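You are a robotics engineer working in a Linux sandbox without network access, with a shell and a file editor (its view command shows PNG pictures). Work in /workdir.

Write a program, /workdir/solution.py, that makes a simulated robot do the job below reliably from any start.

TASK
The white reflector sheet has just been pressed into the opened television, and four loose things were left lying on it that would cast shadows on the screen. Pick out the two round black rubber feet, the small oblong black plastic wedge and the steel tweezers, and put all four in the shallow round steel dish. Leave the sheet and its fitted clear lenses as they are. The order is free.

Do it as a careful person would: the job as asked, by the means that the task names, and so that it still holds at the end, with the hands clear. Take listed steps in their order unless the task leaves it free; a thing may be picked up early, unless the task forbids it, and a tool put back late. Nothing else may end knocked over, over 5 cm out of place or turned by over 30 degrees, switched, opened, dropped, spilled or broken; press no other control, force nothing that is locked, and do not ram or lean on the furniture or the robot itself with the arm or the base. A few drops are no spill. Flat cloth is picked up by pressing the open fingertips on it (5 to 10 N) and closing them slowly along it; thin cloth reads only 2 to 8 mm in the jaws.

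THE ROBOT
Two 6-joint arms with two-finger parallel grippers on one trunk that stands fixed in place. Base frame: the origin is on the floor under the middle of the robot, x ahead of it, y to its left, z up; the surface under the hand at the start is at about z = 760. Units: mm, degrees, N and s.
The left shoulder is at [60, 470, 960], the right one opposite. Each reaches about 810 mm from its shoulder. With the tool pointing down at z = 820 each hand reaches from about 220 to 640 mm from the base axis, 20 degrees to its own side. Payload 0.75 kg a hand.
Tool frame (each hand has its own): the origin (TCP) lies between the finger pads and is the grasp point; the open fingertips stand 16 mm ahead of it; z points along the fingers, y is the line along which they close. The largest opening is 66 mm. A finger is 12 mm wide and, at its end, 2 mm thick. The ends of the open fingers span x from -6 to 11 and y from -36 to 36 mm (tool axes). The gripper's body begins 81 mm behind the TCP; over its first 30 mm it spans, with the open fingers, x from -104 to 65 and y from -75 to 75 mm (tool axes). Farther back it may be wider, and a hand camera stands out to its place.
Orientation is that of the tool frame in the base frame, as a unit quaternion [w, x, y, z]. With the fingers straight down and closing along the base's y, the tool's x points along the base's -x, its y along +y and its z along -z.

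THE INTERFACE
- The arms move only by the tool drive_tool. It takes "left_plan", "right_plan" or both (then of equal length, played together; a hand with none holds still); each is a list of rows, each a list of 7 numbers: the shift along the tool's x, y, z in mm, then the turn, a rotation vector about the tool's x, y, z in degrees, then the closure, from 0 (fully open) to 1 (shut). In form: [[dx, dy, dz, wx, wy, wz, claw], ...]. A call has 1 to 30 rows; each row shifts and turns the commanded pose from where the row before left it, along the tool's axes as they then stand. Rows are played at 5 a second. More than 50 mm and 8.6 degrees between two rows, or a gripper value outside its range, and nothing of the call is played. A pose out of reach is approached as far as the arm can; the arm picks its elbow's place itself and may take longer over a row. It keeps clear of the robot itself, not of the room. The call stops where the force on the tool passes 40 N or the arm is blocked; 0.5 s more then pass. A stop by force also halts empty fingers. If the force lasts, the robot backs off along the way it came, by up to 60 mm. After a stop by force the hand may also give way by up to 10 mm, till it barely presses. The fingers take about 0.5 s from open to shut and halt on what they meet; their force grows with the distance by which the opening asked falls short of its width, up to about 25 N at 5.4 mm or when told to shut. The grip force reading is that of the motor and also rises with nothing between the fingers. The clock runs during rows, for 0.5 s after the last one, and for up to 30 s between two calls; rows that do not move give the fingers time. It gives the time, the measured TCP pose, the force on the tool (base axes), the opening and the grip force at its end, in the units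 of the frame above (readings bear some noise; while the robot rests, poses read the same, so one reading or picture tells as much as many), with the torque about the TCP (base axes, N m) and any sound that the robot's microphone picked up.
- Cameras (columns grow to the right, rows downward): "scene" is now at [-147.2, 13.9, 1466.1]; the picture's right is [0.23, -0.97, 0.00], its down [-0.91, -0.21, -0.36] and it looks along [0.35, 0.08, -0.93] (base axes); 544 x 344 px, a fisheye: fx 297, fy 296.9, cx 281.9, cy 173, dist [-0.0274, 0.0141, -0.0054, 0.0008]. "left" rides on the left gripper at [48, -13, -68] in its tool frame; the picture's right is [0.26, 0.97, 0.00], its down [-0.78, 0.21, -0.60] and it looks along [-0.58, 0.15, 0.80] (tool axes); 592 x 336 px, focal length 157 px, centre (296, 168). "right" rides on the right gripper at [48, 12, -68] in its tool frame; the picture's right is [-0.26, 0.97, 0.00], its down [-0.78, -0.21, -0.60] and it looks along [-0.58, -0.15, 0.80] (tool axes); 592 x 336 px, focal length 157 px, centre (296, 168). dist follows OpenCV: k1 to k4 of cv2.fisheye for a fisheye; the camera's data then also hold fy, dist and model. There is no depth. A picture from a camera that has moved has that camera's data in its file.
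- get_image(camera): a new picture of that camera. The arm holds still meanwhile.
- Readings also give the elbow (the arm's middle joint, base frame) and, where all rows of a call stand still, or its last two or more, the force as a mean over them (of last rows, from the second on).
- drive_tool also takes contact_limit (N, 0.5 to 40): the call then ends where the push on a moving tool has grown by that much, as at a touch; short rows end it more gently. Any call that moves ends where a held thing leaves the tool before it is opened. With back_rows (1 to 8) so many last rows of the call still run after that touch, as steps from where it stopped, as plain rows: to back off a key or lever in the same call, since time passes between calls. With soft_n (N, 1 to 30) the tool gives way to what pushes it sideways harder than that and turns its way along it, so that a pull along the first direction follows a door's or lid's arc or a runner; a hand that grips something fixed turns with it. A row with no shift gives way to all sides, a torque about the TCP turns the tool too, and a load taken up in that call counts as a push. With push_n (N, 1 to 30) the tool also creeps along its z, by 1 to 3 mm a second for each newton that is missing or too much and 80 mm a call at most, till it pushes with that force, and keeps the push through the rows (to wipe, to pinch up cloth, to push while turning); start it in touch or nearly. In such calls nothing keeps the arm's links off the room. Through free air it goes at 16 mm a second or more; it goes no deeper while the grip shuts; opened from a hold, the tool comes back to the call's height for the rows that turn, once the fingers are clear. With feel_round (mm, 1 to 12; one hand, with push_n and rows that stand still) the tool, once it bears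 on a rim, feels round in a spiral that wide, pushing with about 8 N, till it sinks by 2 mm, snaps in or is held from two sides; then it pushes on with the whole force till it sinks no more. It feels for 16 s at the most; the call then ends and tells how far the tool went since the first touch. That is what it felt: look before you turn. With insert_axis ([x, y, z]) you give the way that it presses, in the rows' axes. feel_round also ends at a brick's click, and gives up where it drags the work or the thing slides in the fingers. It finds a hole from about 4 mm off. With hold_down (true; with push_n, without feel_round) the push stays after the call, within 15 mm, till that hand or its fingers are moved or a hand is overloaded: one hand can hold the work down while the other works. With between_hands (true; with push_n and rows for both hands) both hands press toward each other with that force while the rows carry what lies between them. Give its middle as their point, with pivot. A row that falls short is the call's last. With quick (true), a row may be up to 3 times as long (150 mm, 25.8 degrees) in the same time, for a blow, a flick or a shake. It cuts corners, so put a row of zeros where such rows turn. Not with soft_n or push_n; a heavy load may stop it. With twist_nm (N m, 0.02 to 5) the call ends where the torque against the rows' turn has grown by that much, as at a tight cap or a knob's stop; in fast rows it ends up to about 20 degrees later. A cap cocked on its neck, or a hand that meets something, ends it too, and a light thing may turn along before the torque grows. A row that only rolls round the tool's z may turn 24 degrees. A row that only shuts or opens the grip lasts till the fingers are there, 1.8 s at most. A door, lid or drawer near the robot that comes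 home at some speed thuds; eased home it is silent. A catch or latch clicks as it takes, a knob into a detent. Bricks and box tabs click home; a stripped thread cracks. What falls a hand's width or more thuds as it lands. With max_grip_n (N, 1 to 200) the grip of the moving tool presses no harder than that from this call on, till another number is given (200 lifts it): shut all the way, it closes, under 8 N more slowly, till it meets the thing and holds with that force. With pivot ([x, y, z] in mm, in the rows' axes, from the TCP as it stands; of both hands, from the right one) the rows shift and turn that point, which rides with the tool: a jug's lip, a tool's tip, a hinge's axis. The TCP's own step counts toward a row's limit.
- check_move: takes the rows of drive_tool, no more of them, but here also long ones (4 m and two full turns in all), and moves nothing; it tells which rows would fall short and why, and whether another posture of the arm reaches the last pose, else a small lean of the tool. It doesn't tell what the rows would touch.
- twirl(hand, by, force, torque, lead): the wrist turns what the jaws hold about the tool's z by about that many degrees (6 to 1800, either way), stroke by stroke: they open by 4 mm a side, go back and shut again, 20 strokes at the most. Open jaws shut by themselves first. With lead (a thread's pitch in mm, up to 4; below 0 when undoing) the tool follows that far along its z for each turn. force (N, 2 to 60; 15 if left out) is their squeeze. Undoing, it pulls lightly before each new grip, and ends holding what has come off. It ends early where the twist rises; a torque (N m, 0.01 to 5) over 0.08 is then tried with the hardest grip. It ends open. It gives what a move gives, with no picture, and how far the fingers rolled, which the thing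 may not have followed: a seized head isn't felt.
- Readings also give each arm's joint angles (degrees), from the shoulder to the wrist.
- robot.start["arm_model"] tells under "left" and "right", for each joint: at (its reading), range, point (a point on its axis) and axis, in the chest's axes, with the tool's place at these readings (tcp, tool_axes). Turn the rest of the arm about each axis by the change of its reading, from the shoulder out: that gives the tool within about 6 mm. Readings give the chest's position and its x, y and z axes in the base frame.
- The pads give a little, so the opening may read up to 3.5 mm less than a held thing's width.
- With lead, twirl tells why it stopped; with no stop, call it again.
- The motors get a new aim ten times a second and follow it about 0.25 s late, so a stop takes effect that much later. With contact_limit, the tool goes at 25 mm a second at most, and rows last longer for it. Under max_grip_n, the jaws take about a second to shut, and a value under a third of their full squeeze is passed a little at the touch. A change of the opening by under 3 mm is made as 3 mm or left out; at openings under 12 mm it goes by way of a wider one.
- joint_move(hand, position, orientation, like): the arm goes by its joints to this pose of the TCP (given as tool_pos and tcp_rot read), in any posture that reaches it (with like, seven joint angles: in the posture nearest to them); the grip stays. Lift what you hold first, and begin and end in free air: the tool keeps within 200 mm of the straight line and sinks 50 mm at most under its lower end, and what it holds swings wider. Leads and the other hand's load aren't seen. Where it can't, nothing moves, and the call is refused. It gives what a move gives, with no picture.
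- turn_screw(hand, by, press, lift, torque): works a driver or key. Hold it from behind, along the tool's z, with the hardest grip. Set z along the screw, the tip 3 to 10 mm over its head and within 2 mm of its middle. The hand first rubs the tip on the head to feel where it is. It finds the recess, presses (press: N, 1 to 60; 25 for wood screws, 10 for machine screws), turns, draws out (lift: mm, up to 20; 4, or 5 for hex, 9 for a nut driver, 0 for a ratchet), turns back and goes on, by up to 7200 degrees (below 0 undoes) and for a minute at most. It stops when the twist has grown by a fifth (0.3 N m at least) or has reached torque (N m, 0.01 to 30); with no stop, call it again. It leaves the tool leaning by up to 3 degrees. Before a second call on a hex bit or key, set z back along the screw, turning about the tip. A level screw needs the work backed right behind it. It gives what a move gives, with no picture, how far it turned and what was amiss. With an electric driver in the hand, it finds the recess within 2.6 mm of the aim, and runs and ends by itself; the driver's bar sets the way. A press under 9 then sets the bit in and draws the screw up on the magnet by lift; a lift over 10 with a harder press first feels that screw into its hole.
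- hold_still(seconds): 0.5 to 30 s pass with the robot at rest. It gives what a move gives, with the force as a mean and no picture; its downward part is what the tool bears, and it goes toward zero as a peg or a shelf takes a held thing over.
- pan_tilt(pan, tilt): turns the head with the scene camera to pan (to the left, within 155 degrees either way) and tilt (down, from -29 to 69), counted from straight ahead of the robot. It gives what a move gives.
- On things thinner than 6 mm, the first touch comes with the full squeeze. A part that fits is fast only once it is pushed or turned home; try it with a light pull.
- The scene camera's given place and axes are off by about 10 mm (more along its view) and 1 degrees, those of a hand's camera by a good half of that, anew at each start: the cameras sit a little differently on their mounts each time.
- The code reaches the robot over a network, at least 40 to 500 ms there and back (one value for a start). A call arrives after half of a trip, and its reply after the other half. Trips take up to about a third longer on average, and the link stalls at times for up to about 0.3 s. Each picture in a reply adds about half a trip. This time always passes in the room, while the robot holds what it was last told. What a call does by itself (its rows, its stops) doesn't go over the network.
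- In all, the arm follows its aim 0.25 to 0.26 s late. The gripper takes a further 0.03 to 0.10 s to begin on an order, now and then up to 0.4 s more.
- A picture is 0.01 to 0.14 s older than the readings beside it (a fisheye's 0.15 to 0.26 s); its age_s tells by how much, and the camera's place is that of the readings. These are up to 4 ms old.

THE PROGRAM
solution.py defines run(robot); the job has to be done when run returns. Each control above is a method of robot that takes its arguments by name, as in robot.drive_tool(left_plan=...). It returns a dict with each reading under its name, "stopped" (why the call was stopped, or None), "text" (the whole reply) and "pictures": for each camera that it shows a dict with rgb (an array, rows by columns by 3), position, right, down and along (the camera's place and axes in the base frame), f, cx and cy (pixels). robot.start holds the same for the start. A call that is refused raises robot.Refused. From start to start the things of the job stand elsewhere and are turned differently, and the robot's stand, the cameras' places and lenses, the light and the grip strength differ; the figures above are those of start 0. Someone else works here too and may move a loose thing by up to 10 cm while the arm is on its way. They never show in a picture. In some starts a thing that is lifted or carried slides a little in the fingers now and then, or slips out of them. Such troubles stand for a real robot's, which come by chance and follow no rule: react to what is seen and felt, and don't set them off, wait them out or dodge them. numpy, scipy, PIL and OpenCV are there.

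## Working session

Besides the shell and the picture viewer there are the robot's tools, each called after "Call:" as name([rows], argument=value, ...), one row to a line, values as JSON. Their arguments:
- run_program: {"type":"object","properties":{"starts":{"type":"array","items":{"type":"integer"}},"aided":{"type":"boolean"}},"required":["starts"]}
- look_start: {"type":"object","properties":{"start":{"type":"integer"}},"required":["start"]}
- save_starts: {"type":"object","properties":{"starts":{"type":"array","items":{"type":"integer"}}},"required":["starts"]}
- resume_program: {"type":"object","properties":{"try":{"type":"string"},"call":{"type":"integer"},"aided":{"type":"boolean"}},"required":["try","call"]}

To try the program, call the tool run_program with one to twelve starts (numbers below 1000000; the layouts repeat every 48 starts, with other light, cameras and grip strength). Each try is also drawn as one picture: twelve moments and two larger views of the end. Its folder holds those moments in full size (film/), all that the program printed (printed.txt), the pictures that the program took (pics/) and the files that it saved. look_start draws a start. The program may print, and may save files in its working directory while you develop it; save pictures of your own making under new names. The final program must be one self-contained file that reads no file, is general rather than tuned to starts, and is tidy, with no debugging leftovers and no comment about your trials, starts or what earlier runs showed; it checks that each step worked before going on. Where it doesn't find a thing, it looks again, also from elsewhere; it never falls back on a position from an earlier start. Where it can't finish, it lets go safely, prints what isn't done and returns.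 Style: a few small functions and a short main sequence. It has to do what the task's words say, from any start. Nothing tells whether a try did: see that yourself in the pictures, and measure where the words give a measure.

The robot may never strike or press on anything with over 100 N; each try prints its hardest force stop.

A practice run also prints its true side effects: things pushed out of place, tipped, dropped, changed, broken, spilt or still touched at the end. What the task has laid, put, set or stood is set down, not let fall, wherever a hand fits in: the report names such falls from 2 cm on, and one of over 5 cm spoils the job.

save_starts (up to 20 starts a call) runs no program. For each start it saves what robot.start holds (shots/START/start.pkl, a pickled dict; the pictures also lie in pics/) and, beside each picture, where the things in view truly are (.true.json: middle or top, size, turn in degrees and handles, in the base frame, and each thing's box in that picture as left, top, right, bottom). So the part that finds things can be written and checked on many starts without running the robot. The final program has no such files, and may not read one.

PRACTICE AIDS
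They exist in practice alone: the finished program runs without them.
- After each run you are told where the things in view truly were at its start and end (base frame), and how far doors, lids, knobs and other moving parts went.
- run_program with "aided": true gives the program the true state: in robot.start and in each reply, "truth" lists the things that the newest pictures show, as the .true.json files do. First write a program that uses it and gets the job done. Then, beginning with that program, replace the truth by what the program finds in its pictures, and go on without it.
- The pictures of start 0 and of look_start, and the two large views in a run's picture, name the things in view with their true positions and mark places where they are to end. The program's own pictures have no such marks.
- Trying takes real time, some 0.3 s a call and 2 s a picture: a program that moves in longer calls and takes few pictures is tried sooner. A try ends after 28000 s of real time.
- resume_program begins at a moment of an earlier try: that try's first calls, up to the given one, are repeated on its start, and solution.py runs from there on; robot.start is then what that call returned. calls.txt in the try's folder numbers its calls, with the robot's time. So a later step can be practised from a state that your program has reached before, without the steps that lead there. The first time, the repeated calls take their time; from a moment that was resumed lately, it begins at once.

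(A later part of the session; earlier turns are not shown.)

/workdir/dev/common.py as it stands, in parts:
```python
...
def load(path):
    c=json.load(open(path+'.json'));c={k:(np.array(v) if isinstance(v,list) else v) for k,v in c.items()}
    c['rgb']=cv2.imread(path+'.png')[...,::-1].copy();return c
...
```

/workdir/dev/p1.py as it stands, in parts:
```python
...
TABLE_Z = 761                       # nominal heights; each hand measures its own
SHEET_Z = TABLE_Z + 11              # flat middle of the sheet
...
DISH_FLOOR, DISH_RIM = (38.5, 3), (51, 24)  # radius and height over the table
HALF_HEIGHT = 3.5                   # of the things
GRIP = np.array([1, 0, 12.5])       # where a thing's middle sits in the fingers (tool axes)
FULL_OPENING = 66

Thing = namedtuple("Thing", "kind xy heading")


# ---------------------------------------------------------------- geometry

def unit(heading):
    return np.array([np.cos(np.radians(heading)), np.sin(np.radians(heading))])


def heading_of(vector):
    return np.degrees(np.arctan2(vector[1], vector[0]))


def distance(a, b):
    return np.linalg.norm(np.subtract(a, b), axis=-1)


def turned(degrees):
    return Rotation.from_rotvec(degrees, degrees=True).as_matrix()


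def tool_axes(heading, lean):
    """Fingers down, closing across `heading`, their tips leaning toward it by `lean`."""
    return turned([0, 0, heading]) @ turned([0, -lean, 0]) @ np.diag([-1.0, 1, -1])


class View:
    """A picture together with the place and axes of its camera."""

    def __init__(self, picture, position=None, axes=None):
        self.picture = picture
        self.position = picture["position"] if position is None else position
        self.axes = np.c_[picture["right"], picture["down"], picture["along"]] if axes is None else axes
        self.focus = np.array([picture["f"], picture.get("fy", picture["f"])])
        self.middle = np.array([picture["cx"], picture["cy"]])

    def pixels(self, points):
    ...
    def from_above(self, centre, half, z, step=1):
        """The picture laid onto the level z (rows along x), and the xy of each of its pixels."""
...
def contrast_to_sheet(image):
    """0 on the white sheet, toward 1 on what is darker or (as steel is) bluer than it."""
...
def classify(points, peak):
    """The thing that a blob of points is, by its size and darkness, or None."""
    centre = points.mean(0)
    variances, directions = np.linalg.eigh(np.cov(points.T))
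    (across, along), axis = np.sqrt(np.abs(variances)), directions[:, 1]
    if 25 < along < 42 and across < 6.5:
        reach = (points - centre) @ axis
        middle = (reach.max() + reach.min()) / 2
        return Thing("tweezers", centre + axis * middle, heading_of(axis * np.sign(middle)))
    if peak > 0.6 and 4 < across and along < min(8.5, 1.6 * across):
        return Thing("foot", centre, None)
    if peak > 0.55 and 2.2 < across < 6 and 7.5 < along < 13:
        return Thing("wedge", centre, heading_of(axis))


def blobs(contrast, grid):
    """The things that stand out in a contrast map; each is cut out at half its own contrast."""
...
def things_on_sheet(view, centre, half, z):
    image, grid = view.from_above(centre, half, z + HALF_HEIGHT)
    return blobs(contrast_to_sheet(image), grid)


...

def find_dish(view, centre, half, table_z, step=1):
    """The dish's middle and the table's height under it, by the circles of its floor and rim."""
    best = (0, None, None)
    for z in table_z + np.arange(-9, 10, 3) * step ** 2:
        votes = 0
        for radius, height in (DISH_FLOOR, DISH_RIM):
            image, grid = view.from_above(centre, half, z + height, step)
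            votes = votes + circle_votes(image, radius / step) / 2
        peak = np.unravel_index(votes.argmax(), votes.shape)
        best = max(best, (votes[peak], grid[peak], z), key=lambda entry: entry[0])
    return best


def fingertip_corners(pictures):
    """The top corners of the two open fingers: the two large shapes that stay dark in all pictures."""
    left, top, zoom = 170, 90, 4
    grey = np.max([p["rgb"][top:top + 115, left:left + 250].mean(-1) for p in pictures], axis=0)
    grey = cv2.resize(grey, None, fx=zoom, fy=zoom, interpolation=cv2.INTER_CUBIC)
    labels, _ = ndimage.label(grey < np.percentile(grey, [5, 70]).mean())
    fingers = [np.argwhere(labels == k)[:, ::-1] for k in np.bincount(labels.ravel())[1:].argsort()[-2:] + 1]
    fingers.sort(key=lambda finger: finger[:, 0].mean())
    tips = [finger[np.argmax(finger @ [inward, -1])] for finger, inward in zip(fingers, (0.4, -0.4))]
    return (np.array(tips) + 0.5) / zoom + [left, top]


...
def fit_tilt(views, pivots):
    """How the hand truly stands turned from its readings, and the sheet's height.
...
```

View /workdir/dev/m.png

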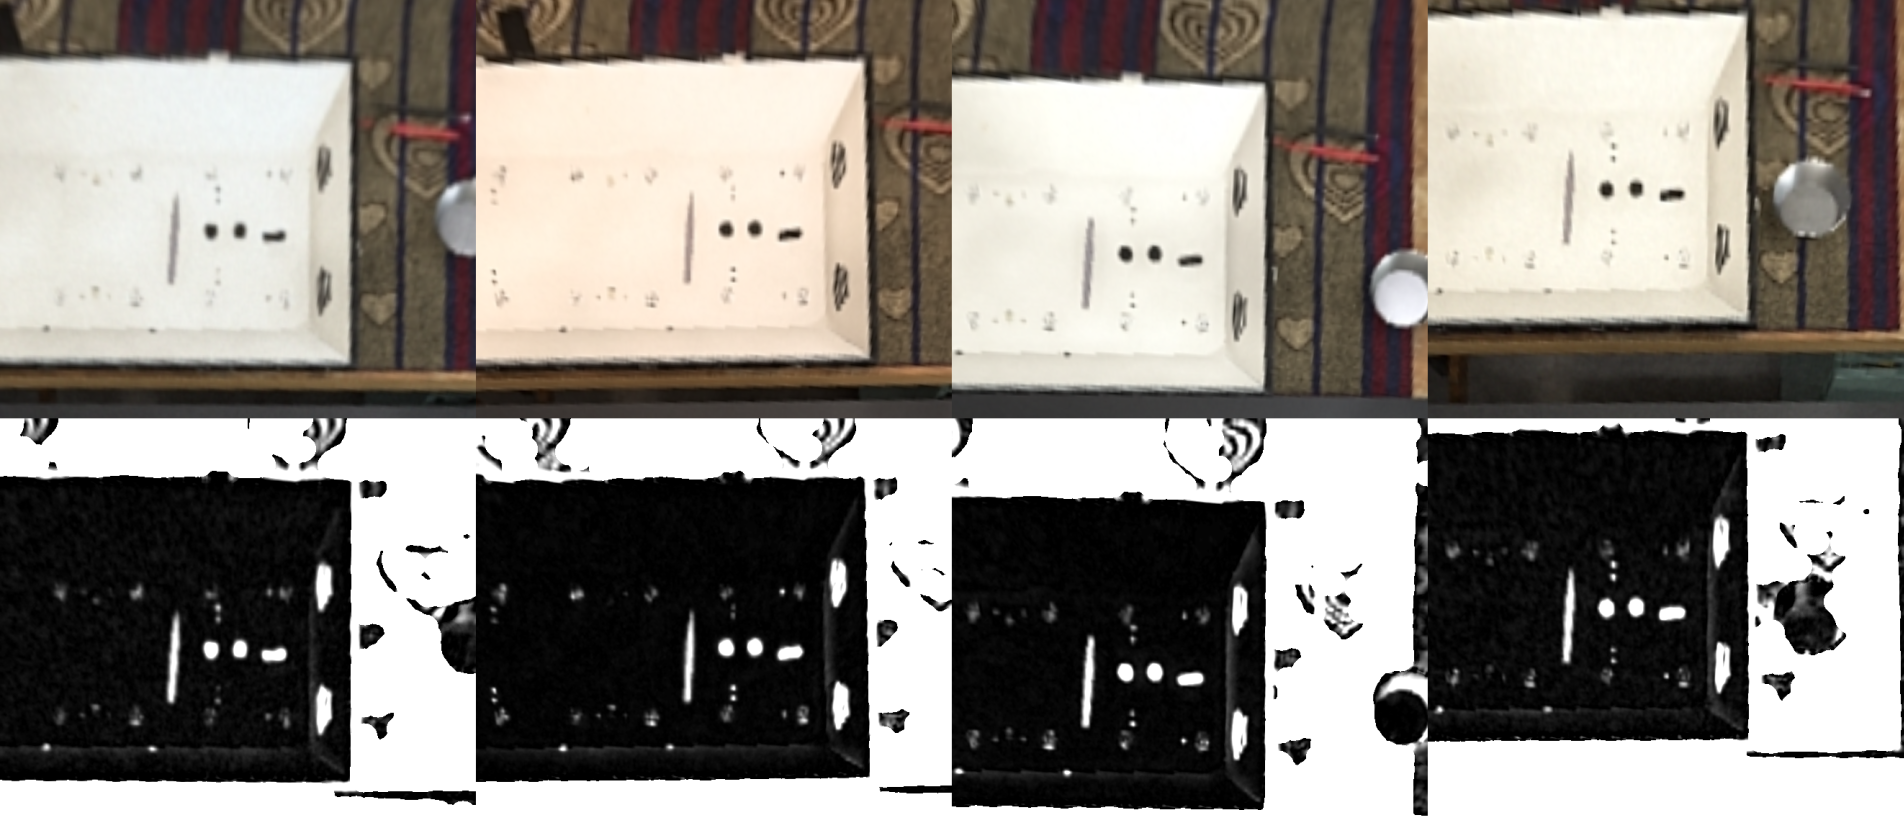

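```bash
cd /workdir; python3 - <<'E'
s=open('dev/p1.py').read()
s=s.replace('''FULL_OPENING = 66

Thing = namedtuple("Thing", "kind xy heading")
''','''FULL_OPENING = 66
SHOULDERS = {"left": (60, 470, 960), "right": (60, -470, 960)}
PARKS = {"left": (300, 380, 990), "right": (330, -330, 990)}
WRIST, REACH = 212, 570             # grip to wrist, and wrist to shoulder at the most
EASY_LEAN, MOST_LEAN = 22, 34
CARRY = 75                          # height over the sheet that clears the television's rim

Thing = namedtuple("Thing", "kind xy heading")
Grasp = namedtuple("Grasp", "xy heading lean")
Kind = namedtuple("Kind", "length width held_behind places")
# A thing is held so far behind its middle; its places in the dish are ahead and to the left.
KINDS = {"wedge": Kind(34, 10, 0, [(0, -21)]),
         "foot": Kind(20, 20, 0, [(19, 6), (-9, 16)]),
         "tweezers": Kind(125, 10, 15, [(15, -4)])}
''')
s=s.replace('''heading_of(axis * np.sign(middle))''','heading_of(axis)')
s=s.replace('''        middle = (reach.max() + reach.min()) / 2
        return Thing("tweezers", centre + axis * middle, heading_of(axis))''','''        return Thing("tweezers", centre + axis * (reach.max() + reach.min()) / 2, heading_of(axis))''')
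s=s.replace('''    return np.array([np.cos(np.radians(heading)), np.sin(np.radians(heading))])''','''    return np.stack([np.cos(np.radians(heading)), np.sin(np.radians(heading))], -1)''')
s=s.replace('''def distance(a, b):''','''def wrapped(degrees, period=360):
    return (degrees + period / 2) % period - period / 2


def distance(a, b):''')
open('dev/p1.py','w').write(s)
E
cat > dev/p2.py <<'E'


class Survey:
    """What the head camera shows: the things on the sheet, the free room there, and the dish."""

    def __init__(self, picture, shift):
        self.view = View(picture, picture["position"] + [*shift, 0])
        image, self.grid = self.view.from_above((460, 110), (260, 300), SHEET_Z + HALF_HEIGHT)
        contrast = contrast_to_sheet(image)
        self.to_edge = ndimage.distance_transform_edt(contrast < 1)
        self.to_mark = ndimage.distance_transform_edt(contrast < 0.09)
        self.things = [thing for thing in blobs(contrast, self.grid) if self.at(self.to_edge, thing.xy) > 20]
        score, dish, _ = find_dish(self.view, (450, -280), 260, [TABLE_Z], step=2)
        self.dish = dish if score > 0.4 else None

    def at(self, chart, xy):
        return ndimage.map_coordinates(chart, np.moveaxis([xy - self.grid[0, 0]], -1, 0), order=0)[0]


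# ---------------------------------------------------------------- one arm

class Setback(Exception):
    """A step did not work; the robot looks anew and tries again."""


class Hand:
    """An arm whose soft joints and skewed readings are made good by feedback and by its camera."""

    def __init__(self, robot, name):
        self.robot, self.name, self.shoulder = robot, name, np.array(SHOULDERS[name])
        self.read(robot.start)
        self.aim, self.aim_axes, self.opening = self.tcp, self.read_axes, FULL_OPENING
        self.tilt, self.mount_error, self.sheet_z = np.zeros(3), np.zeros(3), SHEET_Z
        self.calibrated = False

    def read(self, reply):
        w, x, y, z = reply[f"{self.name}_tcp_rot"]
        self.read_axes = Rotation.from_quat([x, y, z, w]).as_matrix()
        self.tcp = np.array(reply[f"{self.name}_tool_pos"], float)
        self.gap = reply[f"{self.name}_finger_gap"]

    def bearing(self, point):
        return heading_of(np.subtract(point[:2], self.shoulder[:2]))

    def skew(self, point):
        """The turn from read to true axes; it swings round with the arm."""
        return turned(turned([0, 0, self.bearing(point)]) @ self.tilt)

    def locate(self, tool_point):
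        return self.tcp + self.skew(self.tcp) @ self.read_axes @ tool_point

    def tips_z(self):
        return min(self.locate([x, 0, 16])[2] for x in (-6, 6))

    def lean_for(self, xy, heading):
        """The least lean at which the hand reaches xy on the sheet; both may be arrays."""
        needed = np.full(np.shape(xy)[:-1], 90.0)
        for lean in range(MOST_LEAN + 10, -1, -1):
            out = distance(xy - WRIST * np.sin(np.radians(lean)) * unit(heading), self.shoulder[:2])
            up = SHEET_Z + WRIST * np.cos(np.radians(lean)) - self.shoulder[2]
            needed = np.where(np.hypot(out, up) <= REACH, lean, needed)
        return needed

    def drive(self, tcp, axes, pace=40, rests=1):
        """Take the commanded pose straight to this one."""
        turn = Rotation.from_matrix(self.aim_axes.T @ axes).as_rotvec(degrees=True)
        count = int(max(distance(tcp, self.aim) / pace, np.linalg.norm(turn) / 8)) + 1
        claw = 1 - self.opening / FULL_OPENING
        rows = [[*(tcp - self.aim) @ self.aim_axes @ turned(turn * k / count) / count, *turn / count, claw]
                for k in range(count)] + [[0] * 6 + [claw]] * rests
        reply = self.robot.drive_tool(**{f"{self.name}_plan": np.array(rows).tolist()})
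        self.read(reply)
        self.aim, self.aim_axes = (self.tcp, self.read_axes) if reply["stopped"] else (tcp, axes)
        return reply["stopped"]

    def go(self, grasp, z, pace=40):
        """Move the grip through free air to the level z over a grasp."""
        axes = tool_axes(grasp.heading, grasp.lean)
        tcp = np.array([*grasp.xy, z]) - axes @ GRIP
        stopped = self.drive(tcp, self.skew(tcp).T @ axes, pace)
        if stopped:
            raise Setback(f"the {self.name} arm stopped: {stopped}")

    def lower(self, grasp, level, fine=False):
        """Step down toward a level, steering over the grasp. Tells whether it touched first."""
        wanted = self.skew(self.tcp).T @ tool_axes(grasp.heading, grasp.lean)
        heights = [self.tcp[2]]
        while self.tips_z() > level:
            aside = np.clip(0.6 * (grasp.xy - self.locate(GRIP)[:2]), -12, 12)
            down = 3 if fine else np.clip(0.6 * (self.tips_z() - level), 4, 25)
            turn = Rotation.from_matrix(wanted @ self.read_axes.T).as_rotvec(degrees=True)
            if self.drive(self.aim + [*aside, -down], turned(np.clip(0.5 * turn, -4, 4)) @ self.aim_axes, rests=0):
                raise Setback(f"the {self.name} hand met something on its way down")
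            heights.append(self.tcp[2])
            pressed = self.tcp[2] - self.aim[2]
            if pressed > 20 or pressed > 9 and len(heights) > 2 and heights[-3] - heights[-1] < 2:
                self.drive(self.tcp + [0, 0, 1], self.aim_axes, rests=0)
                return True
        return False

    def rise(self, z):
        """Lift straight up till the fingertips are at the level z; the arm trails its command."""
        for _ in range(4):
            if self.tips_z() < z - 5:
                self.drive(np.array([*self.aim[:2], self.aim[2] + z - self.tips_z()]), self.aim_axes, pace=20)

    def fingers(self, opening):
        self.opening = opening
        self.drive(self.aim, self.aim_axes, rests=3)

    def park(self):
        self.rise(self.sheet_z + CARRY)
        self.opening = FULL_OPENING
        *xy, z = PARKS[self.name]
        if distance(self.locate(GRIP), PARKS[self.name]) > 40:
            self.go(Grasp(xy, self.bearing(xy), 0), z)

    def look(self):
        return self.corrected(self.robot.get_image(camera=self.name)["pictures"][self.name], self.tcp, self.read_axes)

    def corrected(self, picture, tcp, read_axes):
        given, skew = View(picture), self.skew(tcp)
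        return View(picture, tcp + skew @ (given.position + read_axes @ self.mount_error - tcp), skew @ given.axes)

    def calibrate(self, xy):
        """Look at the sheet round xy from several places; learn the camera's seat and the hand's skew."""
        heading, shots = self.bearing(xy), []
        ahead, left = unit(heading), unit(heading + 90)
        for offset, height in ((-50 * ahead, 145), (-45 * ahead + 40 * left, 100), (-45 * ahead - 40 * left, 100),
                               (-85 * ahead, 100), (-30 * ahead, 70)):
            self.go(Grasp(xy + offset, heading, self.lean_for(xy + offset + 15 * ahead, heading)), SHEET_Z + height)
            shots.append((self.look().picture, self.tcp, self.read_axes))
        corners = fingertip_corners([shot[0] for shot in shots])
        given, tips = View(shots[-1][0]), self.tcp + FINGERTIPS @ self.read_axes.T
        seat = least_squares(lambda error: (given.pixels(tips - self.read_axes @ error) - corners).ravel(), np.zeros(3))
        if np.abs(seat.fun).max() > 3 or np.linalg.norm(seat.x) > 25:
            raise Setback(f"the {self.name} camera does not show the fingertips")
        self.mount_error, self.tilt = seat.x, np.zeros(3)
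        tilt, sheet_z, agreeing = fit_tilt([self.corrected(*shot) for shot in shots], [shot[1] for shot in shots])
        if agreeing < 10:
            raise Setback(f"the {self.name} camera shows too little of the sheet")
        self.tilt, self.sheet_z, self.calibrated = turned([0, 0, -heading]) @ tilt, sheet_z, True
        return things_on_sheet(self.corrected(*shots[0]), xy, 170, sheet_z)


# ---------------------------------------------------------------- planning

def grasp_for(hand, thing, others=(), least_lean=0):
    """The grasp that needs least lean and keeps the fingers off the other things."""
    bearing = hand.bearing(thing.xy)
    turns = [0, -20, 20, -40, 40, -60, 60] if thing.heading is None else [wrapped(thing.heading - bearing, 180)]
    options = []
    for turn in turns:
        xy = thing.xy - KINDS[thing.kind].held_behind * unit(bearing + turn)
        lean = float(hand.lean_for(xy, bearing + turn))
        fingers = xy + np.outer([-20, 20], unit(bearing + turn + 90))
        room = min([distance(fingers, other.xy).min() for other in others] + [25])
        options.append((lean + 0.1 * abs(turn) - 4 * room, Grasp(xy, bearing + turn, max(lean, least_lean))))
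    return min(options, key=lambda option: option[0])[1]


def relay_spot(left, right, thing, survey):
    """Where and how the left hand should lay a thing on the free, flat sheet for the right one."""
    kind, spots, best = KINDS[thing.kind], survey.grid[::6, ::6].reshape(-1, 2), (np.inf, None)
    for heading in range(-80, 81, 10):
        ends = spots + np.linspace(-0.5, 0.5, 11)[:, None, None] * (kind.length - kind.width) * unit(heading)
        free = ((survey.at(survey.to_edge, ends) > 75) & (survey.at(survey.to_mark, ends) > 20)).all(0)
        xy = spots[free & (survey.at(survey.to_mark, spots) > 30)] - kind.held_behind * unit(heading)
        taken = heading if thing.heading is not None else heading_of((xy - right.shoulder[:2]).T)
        put, pick = left.lean_for(xy, heading), right.lean_for(xy, taken)
        cost = np.maximum(put, pick) + 0.3 * (put + pick) + 0.02 * distance(xy, thing.xy) + 0.02 * abs(heading + 20)
        if len(xy) and cost.min() < best[0]:
            best = cost.min(), (Grasp(xy[cost.argmin()], heading, put[cost.argmin()]), pick[cost.argmin()])
    return best[1] or (None, np.inf)


def shift_between(listed, seen):
    """The shift that lays the most things of one list onto their like in the other."""
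    def misfit(shift):
        return 0.05 * np.linalg.norm(shift) + sum(
            min([distance(a.xy + shift, b.xy) for b in seen if a.kind == b.kind] + [15]) for a in listed)

    shifts = [b.xy - a.xy for a in listed for b in seen if a.kind == b.kind and distance(a.xy, b.xy) < 70]
    return min(shifts, key=misfit, default=np.zeros(2))


# ---------------------------------------------------------------- handling

def sight(hand, thing, within):
    """The thing as the hand's camera now shows it, and the others round it."""
    seen = things_on_sheet(hand.look(), thing.xy, 130, hand.sheet_z)
    like = [other for other in seen if other.kind == thing.kind and distance(other.xy, thing.xy) < within]
    if not like:
        raise Setback(f"the {thing.kind} is not where it was")
    found = min(like, key=lambda other: distance(other.xy, thing.xy))
    return found, [other for other in seen if other is not found]


def check_hold(hand, kind):
    if not 0.55 * KINDS[kind].width < hand.gap < KINDS[kind].width + 3:
        raise Setback(f"the {kind} is not in the {hand.name} hand")


def pick(hand, thing, least_lean=0):
    """Home in on a thing, feel for the sheet beside it, take it and lift it."""
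    grasp = grasp_for(hand, thing, least_lean=least_lean)
    hand.opening = KINDS[thing.kind].width + 20
    hand.go(grasp._replace(xy=grasp.xy - 25 * unit(hand.bearing(grasp.xy))), hand.sheet_z + CARRY + 20)
    thing, others = sight(hand, thing, 45)
    grasp = grasp_for(hand, thing, others, least_lean)
    if grasp.lean > MOST_LEAN:
        raise Setback(f"the {thing.kind} is out of the {hand.name} hand's reach")
    hand.go(grasp, hand.sheet_z + 60)
    for height in (45, 14):
        hand.lower(grasp, hand.sheet_z + height)
        thing, _ = sight(hand, thing, 15)
        grasp = grasp._replace(xy=thing.xy - KINDS[thing.kind].held_behind * unit(grasp.heading))
        if thing.heading is not None:
            grasp = grasp._replace(heading=grasp.heading + wrapped(thing.heading - grasp.heading, 180))
    if not hand.lower(grasp, hand.sheet_z - 12, fine=True):
        raise Setback(f"no sheet was felt beside the {thing.kind}")
    hand.sheet_z = hand.tips_z()
    hand.look()
    hand.fingers(0)
    check_hold(hand, thing.kind)
    hand.rise(hand.sheet_z + CARRY)
    check_hold(hand, thing.kind)
    return grasp


def set_down(hand, kind, grasp, level):
    """Lower the held thing till it rests at about that level, let go and lift the hand."""
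    hand.go(grasp, hand.sheet_z + CARRY, pace=30)
    check_hold(hand, kind)
    if not hand.lower(grasp, level + 10) and not hand.lower(grasp, level - 14, fine=True):
        raise Setback(f"nothing was felt under the {kind}")
    check_hold(hand, kind)
    hand.look()
    hand.fingers(KINDS[kind].width + 8)
    hand.rise(hand.sheet_z + CARRY)
    hand.look()


def sight_dish(hand, near):
    """The dish's middle and the level of its floor, by the hand's camera."""
    heading = hand.bearing(near)
    xy = near - 70 * unit(heading)
    hand.go(Grasp(xy, heading, hand.lean_for(xy + 15 * unit(heading), heading)), hand.sheet_z + CARRY + 15, pace=30)
    table_z = hand.sheet_z - SHEET_Z + TABLE_Z
    score, middle, z = find_dish(hand.look(), near, 170, table_z + np.arange(-9, 10, 3))
    if score < 0.35:
        raise Setback("the dish is not where it was")
    return middle, z + DISH_FLOOR[1]


def put_in_dish(hand, kind, held, near, count):
    middle, floor = sight_dish(hand, near)
    heading = hand.bearing(middle)
    ahead, left = KINDS[kind].places[min(count, len(KINDS[kind].places) - 1)]
    xy = middle + ahead * unit(heading) + left * unit(heading + 90)
    lean, level = (held.lean + 16, floor + 12) if kind == "tweezers" else (held.lean, floor)
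    set_down(hand, kind, Grasp(xy, heading, max(lean, hand.lean_for(xy, heading))), level)


# ---------------------------------------------------------------- the job

class Job:
    def __init__(self, robot):
        self.robot, self.left, self.right = robot, Hand(robot, "left"), Hand(robot, "right")
        self.shift, self.placed = np.zeros(2), []
        robot.pan_tilt(pan=-5, tilt=55)

    def survey(self):
        self.left.park()
        self.right.park()
        return Survey(self.robot.get_image(camera="scene")["pictures"]["scene"], self.shift)

    def step(self, survey):
        left, right = self.left, self.right
        thing = min(survey.things, key=lambda t: (t.kind == "tweezers", distance(t.xy, right.shoulder[:2])))
        if not right.calibrated:
            self.shift = shift_between(survey.things, right.calibrate(thing.xy))
            return
        lean = grasp_for(right, thing).lean
        spot, lean_there = relay_spot(left, right, thing, survey) if lean > EASY_LEAN else (None, lean)
        if lean_there < lean - 5:
            if not left.calibrated:
                left.calibrate(thing.xy)
            held = pick(left, thing, spot.lean)
            set_down(left, thing.kind, spot._replace(lean=held.lean), left.sheet_z)
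        else:
            held = pick(right, thing)
            put_in_dish(right, thing.kind, held, survey.dish, self.placed.count(thing.kind))
            self.placed.append(thing.kind)


def run(robot):
    job = Job(robot)
    for _ in range(14):
        survey = job.survey()
        if not survey.things:
            break
        try:
            job.step(survey)
        except Setback as setback:
            print(setback)
    print(job.placed)
E
python3 - <<'E'
s=open('/workdir/dev/p1.py').read()
s=s.replace('''def find_dish(view, centre, half, table_z, step=1):''','''def find_dish(view, centre, half, table_levels, step=1):''').replace('''for z in table_z + np.arange(-9, 10, 3) * step ** 2:''','for z in table_levels:')
s=s.replace('''FULL_OPENING = 66
''','''FINGERTIPS = np.array([[6, -33.5, 16], [6, 33.5, 16]])  # their corners toward the camera, when open
FULL_OPENING = 66
''')
open('/workdir/dev/p1.py','w').write(s)
E
cat > dev/shim.py <<'E'


# ---- development logging
import pickle, sys
_run = run
LOG = []
class Spy:
    def __init__(s, robot):
        s.r = robot; s.start = robot.start; s.Refused = robot.Refused
    def __getattr__(s, name):
        def call(**kw):
            r = getattr(s.r, name)(**kw)
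            f, stack, hand = sys._getframe(1), [], None
            while f and f.f_code.co_name != 'run':
                stack.append(f.f_code.co_name)
                if hand is None and isinstance(f.f_locals.get('self'), Hand): hand = f.f_locals['self']
                f = f.f_back
            state = hand and {k: v for k, v in vars(hand).items() if k != 'robot'}
            LOG.append((name, stack[::-1], kw, r, state))
            return r
        return call
def run(robot):
    try: _run(Spy(robot))
    finally: pickle.dump((robot.start, LOG), open('log.pkl', 'wb'))
E
cat > dev/build.sh <<'E'
cd /workdir; cat dev/p1.py dev/p2.py > dev/full.py
if [ "$1" = final ]; then cp dev/full.py solution.py; else cat dev/full.py dev/shim.py > solution.py; fi
python3 -c "import ast;ast.parse(open('/workdir/solution.py').read())"
E
sh dev/build.sh
cat > dev/t.py <<'E'
import sys,time;sys.path.insert(0,'dev');from full import *
import pickle
np.set_printoptions(precision=1,suppress=True,linewidth=200)
class Rb: pass
for s in (0,1,7,14):
    L=pickle.load(open(f'runs/004_start{s}/log.pkl','rb'))
    rb=Rb();rb.start=pickle.load(open(f'shots/{s}/start.pkl','rb'));l,r=Hand(rb,'left'),Hand(rb,'right')
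    t=time.time();S=Survey([r for t,p,R,r in L if t=='scene'][0]['pictures']['scene'],[0,0]);print(s,S.dish,time.time()-t)
    for th in S.things:
        t=time.time();print('  ',th,'\n      R',grasp_for(r,th),'L',grasp_for(l,th),'\n      ',relay_spot(l,r,th,S),'%.1f'%(time.time()-t))
E
python3 dev/t.py
```

```text
0 [ 440. -262.] 0.18324828147888184
   Thing(kind='tweezers', xy=array([414. , 148.9]), heading=np.float64(176.0697289203884)) 
      R Grasp(xy=array([399.1, 149.9]), heading=np.float64(-3.9302710796116003), lean=90.0) L Grasp(xy=array([399.1, 149.9]), heading=np.float64(-3.9302710796116074), lean=0.0) 
       (Grasp(xy=array([371.4,  23.2]), heading=80, lean=np.float64(0.0)), np.float64(5.0)) 0.1
   Thing(kind='wedge', xy=array([421.2,   9.3]), heading=np.float64(94.60323070356426)) 
      R Grasp(xy=array([421.2,   9.3]), heading=np.float64(94.60323070356426), lean=12.0) L Grasp(xy=array([421.2,   9.3]), heading=np.float64(-85.39676929643572), lean=6.0) 
       (Grasp(xy=array([374.,   2.]), heading=-20, lean=np.float64(0.0)), np.float64(0.0)) 0.2
   Thing(kind='foot', xy=array([428.7,  97.2]), heading=None) 
      R Grasp(xy=array([428.7,  97.2]), heading=np.float64(56.97746084450117), lean=31.0) L Grasp(xy=array([428.7,  97.2]), heading=np.float64(-45.31990067823321), lean=0.0) 
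       (Grasp(xy=array([368.,   8.]), heading=-20, lean=np.float64(0.0)), np.float64(0.0)) 0.2
   Thing(kind='foot', xy=array([429.2,  57.3]), heading=None) 
      R Grasp(xy=array([429.2,  57.3]), heading=np.float64(55.001453770292244), lean=21.0) L Grasp(xy=array([429.2,  57.3]), heading=np.float64(-48.18691760747742), lean=0.0) 
       (Grasp(xy=array([374.,   2.]), heading=-20, lean=np.float64(0.0)), np.float64(0.0)) 0.2
1 [ 418. -344.] 0.15357184410095215
   Thing(kind='tweezers', xy=array([413.5,  94.1]), heading=np.float64(177.1128022219336)) 
      R Grasp(xy=array([398.5,  94.9]), heading=np.float64(-2.887197778066401), lean=90.0) L Grasp(xy=array([398.5,  94.9]), heading=np.float64(-2.88719777806638), lean=0.0) 
       (Grasp(xy=array([361. , 126.5]), heading=30, lean=np.float64(0.0)), np.float64(36.0)) 0.1
   Thing(kind='wedge', xy=array([424.2, -45.7]), heading=np.float64(99.57796939585683)) 
      R Grasp(xy=array([424.2, -45.7]), heading=np.float64(99.57796939585683), lean=0.0) L Grasp(xy=array([424.2, -45.7]), heading=np.float64(-80.42203060414317), lean=20.0) 
       (Grasp(xy=array([374.,  -4.]), heading=-20, lean=np.float64(0.0)), np.float64(0.0)) 0.2
   Thing(kind='foot', xy=array([431.2,  42.8]), heading=None) 
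      R Grasp(xy=array([431.2,  42.8]), heading=np.float64(54.10485736354263), lean=18.0) L Grasp(xy=array([431.2,  42.8]), heading=np.float64(-49.01228109707698), lean=0.0) 
       (Grasp(xy=array([374.,  -4.]), heading=-20, lean=np.float64(0.0)), np.float64(0.0)) 0.2
   Thing(kind='foot', xy=array([432.3,   3. ]), heading=None) 
      R Grasp(xy=array([432.3,   3. ]), heading=np.float64(51.79553963664704), lean=9.0) L Grasp(xy=array([432.3,   3. ]), heading=np.float64(-51.43496244991045), lean=8.0) 
       (Grasp(xy=array([374.,  -4.]), heading=-20, lean=np.float64(0.0)), np.float64(0.0)) 0.2
7 [ 344. -238.] 0.14590668678283691
   Thing(kind='tweezers', xy=array([383.5, 200.8]), heading=np.float64(176.50489816611983)) 
      R Grasp(xy=array([368.5, 201.7]), heading=np.float64(-3.4951018338801845), lean=90.0) L Grasp(xy=array([368.5, 201.7]), heading=np.float64(-3.4951018338801703), lean=0.0) 
       (Grasp(xy=array([251.4,  77.2]), heading=80, lean=np.float64(0.0)), np.float64(3.0)) 0.1
   Thing(kind='wedge', xy=array([387.8,  58.8]), heading=np.float64(96.74112378256112)) 
      R Grasp(xy=array([387.8,  58.8]), heading=np.float64(96.74112378256112), lean=19.0) L Grasp(xy=array([387.8,  58.8]), heading=np.float64(-83.2588762174389), lean=0.0) 
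       (Grasp(xy=array([260.,  62.]), heading=-20, lean=np.float64(0.0)), np.float64(0.0)) 0.2
   Thing(kind='foot', xy=array([397.3, 148.8]), heading=None) 
      R Grasp(xy=array([397.3, 148.8]), heading=np.float64(61.406800900301995), lean=40.0) L Grasp(xy=array([397.3, 148.8]), heading=np.float64(-43.601624647116395), lean=0.0) 
       (Grasp(xy=array([260.,  62.]), heading=-20, lean=np.float64(0.0)), np.float64(0.0)) 0.2
   Thing(kind='foot', xy=array([397.8, 108.5]), heading=None) 
      R Grasp(xy=array([397.8, 108.5]), heading=np.float64(59.71811791991427), lean=29.0) L Grasp(xy=array([397.8, 108.5]), heading=np.float64(-46.939585875647914), lean=0.0) 
       (Grasp(xy=array([260.,  62.]), heading=-20, lean=np.float64(0.0)), np.float64(0.0)) 0.2
14 [ 468. -142.] 0.1525712013244629
   Thing(kind='tweezers', xy=array([473.5, 194.3]), heading=np.float64(176.71716560445063)) 
      R Grasp(xy=array([458.5, 195.1]), heading=np.float64(-3.282834395549365), lean=90.0) L Grasp(xy=array([458.5, 195.1]), heading=np.float64(-3.2828343955493935), lean=0.0) 
       (Grasp(xy=array([491.9, 235.1]), heading=-20, lean=np.float64(0.0)), np.float64(90.0)) 0.1
   Thing(kind='wedge', xy=array([479.1,  51.6]), heading=np.float64(98.11745502773908)) 
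      R Grasp(xy=array([479.1,  51.6]), heading=np.float64(98.11745502773908), lean=90.0) L Grasp(xy=array([479.1,  51.6]), heading=np.float64(-81.88254497226093), lean=8.0) 
       (Grasp(xy=array([434.,  44.]), heading=40, lean=np.float64(0.0)), np.float64(19.0)) 0.2
   Thing(kind='foot', xy=array([486.4, 141.9]), heading=None) 
      R Grasp(xy=array([486.4, 141.9]), heading=np.float64(55.12985296178489), lean=90.0) L Grasp(xy=array([486.4, 141.9]), heading=np.float64(-37.5774519546835), lean=0.0) 
       (Grasp(xy=array([434.,  26.]), heading=-20, lean=np.float64(4.0)), np.float64(15.0)) 0.3
   Thing(kind='foot', xy=array([487.7, 100.9]), heading=None) 
      R Grasp(xy=array([487.7, 100.9]), heading=np.float64(53.16432511157111), lean=43.0) L Grasp(xy=array([487.7, 100.9]), heading=np.float64(-40.79258500939006), lean=0.0) 
       (Grasp(xy=array([434.,  26.]), heading=-20, lean=np.float64(4.0)), np.float64(15.0)) 0.3
```

```bash
cd /workdir; sed -i 's/from_above((460, 110), (260, 300)/from_above((450, 110), 330/; s/for heading in range(-80, 81, 10):/for heading in range(-30, 41, 10):/' dev/p2.py; sh dev/build.sh; python3 dev/t.py | grep '(Grasp'
```

```text
       (Grasp(xy=array([489.9,  44.9]), heading=20, lean=np.float64(28.0)), np.float64(35.0)) 0.1
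       (Grasp(xy=array([378.,   2.]), heading=-20, lean=np.float64(0.0)), np.float64(0.0)) 0.1
       (Grasp(xy=array([378.,   2.]), heading=-20, lean=np.float64(0.0)), np.float64(0.0)) 0.1
       (Grasp(xy=array([378.,   2.]), heading=-20, lean=np.float64(0.0)), np.float64(0.0)) 0.1
       (Grasp(xy=array([360.5, 130.4]), heading=40, lean=np.float64(0.0)), np.float64(33.0)) 0.1
       (Grasp(xy=array([372.,  -4.]), heading=-20, lean=np.float64(0.0)), np.float64(0.0)) 0.1
       (Grasp(xy=array([372.,  -4.]), heading=-20, lean=np.float64(0.0)), np.float64(0.0)) 0.1
       (Grasp(xy=array([372.,  -4.]), heading=-20, lean=np.float64(0.0)), np.float64(0.0)) 0.1
       (Grasp(xy=array([462.5,  94.4]), heading=40, lean=np.float64(0.0)), np.float64(38.0)) 0.1
       (Grasp(xy=array([342.,  44.]), heading=40, lean=np.float64(0.0)), np.float64(5.0)) 0.1
       (Grasp(xy=array([342.,  44.]), heading=-20, lean=np.float64(0.0)), np.float64(5.0)) 0.1
       (Grasp(xy=array([342.,  44.]), heading=-20, lean=np.float64(0.0)), np.float64(5.0)) 0.1
       (Grasp(xy=array([489.9, 235.1]), heading=-20, lean=np.float64(0.0)), np.float64(90.0)) 0.1
       (Grasp(xy=array([432.,  26.]), heading=20, lean=np.float64(9.0)), np.float64(17.0)) 0.1
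       (Grasp(xy=array([432.,  26.]), heading=-30, lean=np.float64(3.0)), np.float64(14.0)) 0.1
       (Grasp(xy=array([432.,  26.]), heading=-30, lean=np.float64(3.0)), np.float64(14.0)) 0.1
```

Call:
run_program(starts=[0,1,14], aided=true)

```text
start 0: the program ran to its end; ended at 332 s after 333 calls; force stops 0; side effects: black wedge was dropped, not set down; black plastic wedge was let fall 7 cm into its place; picture: runs/005_start0/film.png
truly, at the start (base frame, mm): black plastic wedge middle [441.0, 0.0, 777.0], turned -83.0 degrees; steel screw dish middle [464.0, -274.0, 774.0], turned 51.0 degrees; rubber foot middle [449.0, 49.0, 776.0], turned -91.0 degrees; rubber foot middle [450.0, 90.0, 775.0], turned -89.0 degrees; steel tweezers middle [439.0, 142.0, 773.0], turned -4.0 degrees; sprung leg of the steel tweezers middle [438.0, 142.0, 776.0], turned to 3.4 degrees (shut 0.0, open 4.0); white reflector sheet middle [451.0, 249.0, 782.0], its own corners [[251.0, 598.0, 809.0], [251.0, -98.0, 809.0], [652.0, -98.0, 808.0], [652.0, 598.0, 808.0]], 100% lying open; opened television middle [450.0, 248.0, 788.0], turned -90.0 degrees; red probe of the LED tester middle [600.0, -223.0, 766.0], turned -98.0 degrees; black probe of the LED tester middle [630.0, -223.0, 766.0], turned -98.0 degrees; heart pattern blanket middle [635.0, 143.0, 761.0], its own corners [[260.0, 633.0, 761.0], [260.0, -315.0, 761.0], [1010.0, -315.0, 761.0], [1010.0, 482.0, 761.0]], 100% lying open
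truly, at the end (base frame, mm): black plastic wedge middle [393.0, -303.0, 766.0], turned -153.0 degrees; steel screw dish middle [465.0, -274.0, 774.0], turned 53.0 degrees; rubber foot middle [474.0, -260.0, 770.0], turned -90.0 degrees; rubber foot middle [447.0, -261.0, 770.0], turned -104.0 degrees; steel tweezers middle [403.0, 35.0, 774.0], turned 9.0 degrees; sprung leg of the steel tweezers middle [403.0, 35.0, 777.0], turned to 3.4 degrees (shut 0.0, open 4.0); white reflector sheet middle [453.0, 248.0, 782.0], its own corners [[252.0, 597.0, 808.0], [253.0, -99.0, 808.0], [654.0, -98.0, 810.0], [653.0, 598.0, 809.0]], 100% lying open; opened television middle [451.0, 248.0, 788.0], turned -90.0 degrees; heart pattern blanket middle [635.0, 143.0, 761.0], its own corners [[260.0, 633.0, 761.0], [260.0, -315.0, 761.0], [1010.0, -315.0, 761.0], [1010.0, 482.0, 761.0]], 100% lying open; black lead of the multimeter middle [399.0, 638.0, 746.0]; red lead of the multimeter middle [439.0, 639.0, 758.0]
truly, parts that move: sprung leg of the steel tweezers turns from 0 (shut) to 4 (open) degrees: 3.4 at the start, 1 to 3.6 on the way, 3.4 at the end; top drawer of the chest slides from 0 (shut) to 380 (open) mm: 0 at the start, 0 to 0 on the way, 0 at the end
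the dish is not where it was
the foot is not where it was
the foot is not in the left hand
the tweezers is not where it was
the tweezers is not where it was
the tweezers is not where it was
the tweezers is not where it was
the tweezers is not where it was
['foot', 'foot']

start 1: the program ran to its end; ended at 430 s after 413 calls; force stops 0; side effects: rubber foot is still touched; picture: runs/005_start1/film.png
truly, at the start (base frame, mm): black plastic wedge middle [441.0, -50.0, 776.0], turned -82.0 degrees; steel screw dish middle [431.0, -352.0, 774.0], turned -123.0 degrees; rubber foot middle [450.0, -1.0, 776.0], turned -90.0 degrees; rubber foot middle [450.0, 40.0, 775.0], turned -89.0 degrees; steel tweezers middle [439.0, 92.0, 773.0], turned -4.0 degrees; sprung leg of the steel tweezers middle [438.0, 92.0, 776.0], turned to 3.4 degrees (shut 0.0, open 4.0); white reflector sheet middle [451.0, 199.0, 782.0], its own corners [[251.0, 548.0, 809.0], [251.0, -148.0, 809.0], [652.0, -148.0, 808.0], [652.0, 548.0, 808.0]], 100% lying open; opened television middle [450.0, 198.0, 788.0], turned -90.0 degrees; red probe of the LED tester middle [600.0, -273.0, 766.0], turned -98.0 degrees; heart pattern blanket middle [635.0, 93.0, 761.0], its own corners [[260.0, 583.0, 761.0], [260.0, -365.0, 761.0], [1010.0, -365.0, 761.0], [1010.0, 432.0, 761.0]], 100% lying open; black probe of the LED tester middle [630.0, -273.0, 766.0], turned -98.0 degrees
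truly, at the end (base frame, mm): steel screw dish middle [437.0, -350.0, 774.0], turned -124.0 degrees; rubber foot middle [403.0, 0.0, 775.0], turned 149.0 degrees; steel tweezers middle [443.0, 93.0, 773.0], turned -4.0 degrees; sprung leg of the steel tweezers middle [443.0, 93.0, 776.0], turned to 3.4 degrees (shut 0.0, open 4.0); opened television middle [451.0, 199.0, 788.0], turned -90.0 degrees; white reflector sheet middle [453.0, 200.0, 782.0], its own corners [[252.0, 548.0, 808.0], [254.0, -147.0, 808.0], [654.0, -146.0, 809.0], [652.0, 550.0, 809.0]], 100% lying open; heart pattern blanket middle [635.0, 93.0, 761.0], its own corners [[260.0, 583.0, 761.0], [262.0, -365.0, 761.0], [1010.0, -365.0, 761.0], [1010.0, 432.0, 761.0]], 100% lying open; black lead of the multimeter middle [399.0, 588.0, 746.0]; red probe of the multimeter middle [423.0, 604.0, 764.0], turned 0.0 degrees; black probe of the LED tester middle [630.0, -273.0, 766.0], turned -98.0 degrees; red lead of the multimeter middle [439.0, 589.0, 758.0]
truly, parts that move: sprung leg of the steel tweezers turns from 0 (shut) to 4 (open) degrees: 3.4 at the start, 3.4 to 3.4 on the way, 3.4 at the end; top drawer of the chest slides from 0 (shut) to 380 (open) mm: 0 at the start, 0 to 0 on the way, 0 at the end
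the foot is not in the right hand
the foot is not in the left hand
the foot is not in the left hand
the foot is not in the left hand
the foot is not in the left hand
the foot is not in the left hand
the foot is not in the left hand
the foot is not in the right hand
the foot is not in the right hand
the foot is not in the right hand
['wedge', 'foot']

start 14: the program ran to its end; ended at 310 s after 314 calls; force stops 0; side effects: none; picture: runs/005_start14/film.png
truly, at the start (base frame, mm): black plastic wedge middle [491.0, 50.0, 777.0], turned -84.0 degrees; steel screw dish middle [479.0, -139.0, 774.0], turned -96.0 degrees; rubber foot middle [500.0, 140.0, 775.0], turned -89.0 degrees; steel tweezers middle [489.0, 192.0, 773.0], turned -4.0 degrees; sprung leg of the steel tweezers middle [488.0, 192.0, 776.0], turned to 3.4 degrees (shut 0.0, open 4.0); white reflector sheet middle [501.0, 299.0, 782.0], its own corners [[301.0, 648.0, 809.0], [301.0, -48.0, 809.0], [702.0, -48.0, 808.0], [702.0, 648.0, 808.0]], 100% lying open; opened television middle [500.0, 298.0, 788.0], turned -90.0 degrees
truly, at the end (base frame, mm): black plastic wedge middle [490.0, -157.0, 770.0], turned 39.0 degrees; steel screw dish middle [482.0, -140.0, 774.0], turned -97.0 degrees; rubber foot middle [489.0, -125.0, 770.0], turned -92.0 degrees; steel tweezers middle [488.0, 192.0, 773.0], turned -4.0 degrees; sprung leg of the steel tweezers middle [488.0, 192.0, 776.0], turned to 3.4 degrees (shut 0.0, open 4.0); white reflector sheet middle [501.0, 299.0, 782.0], its own corners [[302.0, 648.0, 808.0], [301.0, -47.0, 810.0], [701.0, -49.0, 808.0], [703.0, 647.0, 809.0]], 100% lying open; opened television middle [500.0, 298.0, 788.0], turned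 -90.0 degrees; heart pattern blanket middle [685.0, 193.0, 761.0], its own corners [[310.0, 683.0, 761.0], [310.0, -265.0, 761.0], [1060.0, -265.0, 761.0], [1060.0, 532.0, 761.0]], 100% lying open; black stand foot of the television middle [764.0, 429.0, 768.0], turned -164.0 degrees; red probe of the LED tester middle [650.0, -172.0, 766.0], turned -98.0 degrees; black probe of the LED tester middle [680.0, -172.0, 766.0], turned -98.0 degrees
truly, parts that move: sprung leg of the steel tweezers turns from 0 (shut) to 4 (open) degrees: 3.4 at the start, 3.3 to 3.4 on the way, 3.4 at the end; top drawer of the chest slides from 0 (shut) to 380 (open) mm: 0 at the start, 0 to 0 on the way, 0 at the end
the tweezers is not where it was
the tweezers is not where it was
the tweezers is not where it was
the tweezers is not where it was
the tweezers is not where it was
the tweezers is not where it was
the tweezers is not where it was
['wedge', 'foot', 'foot']
```

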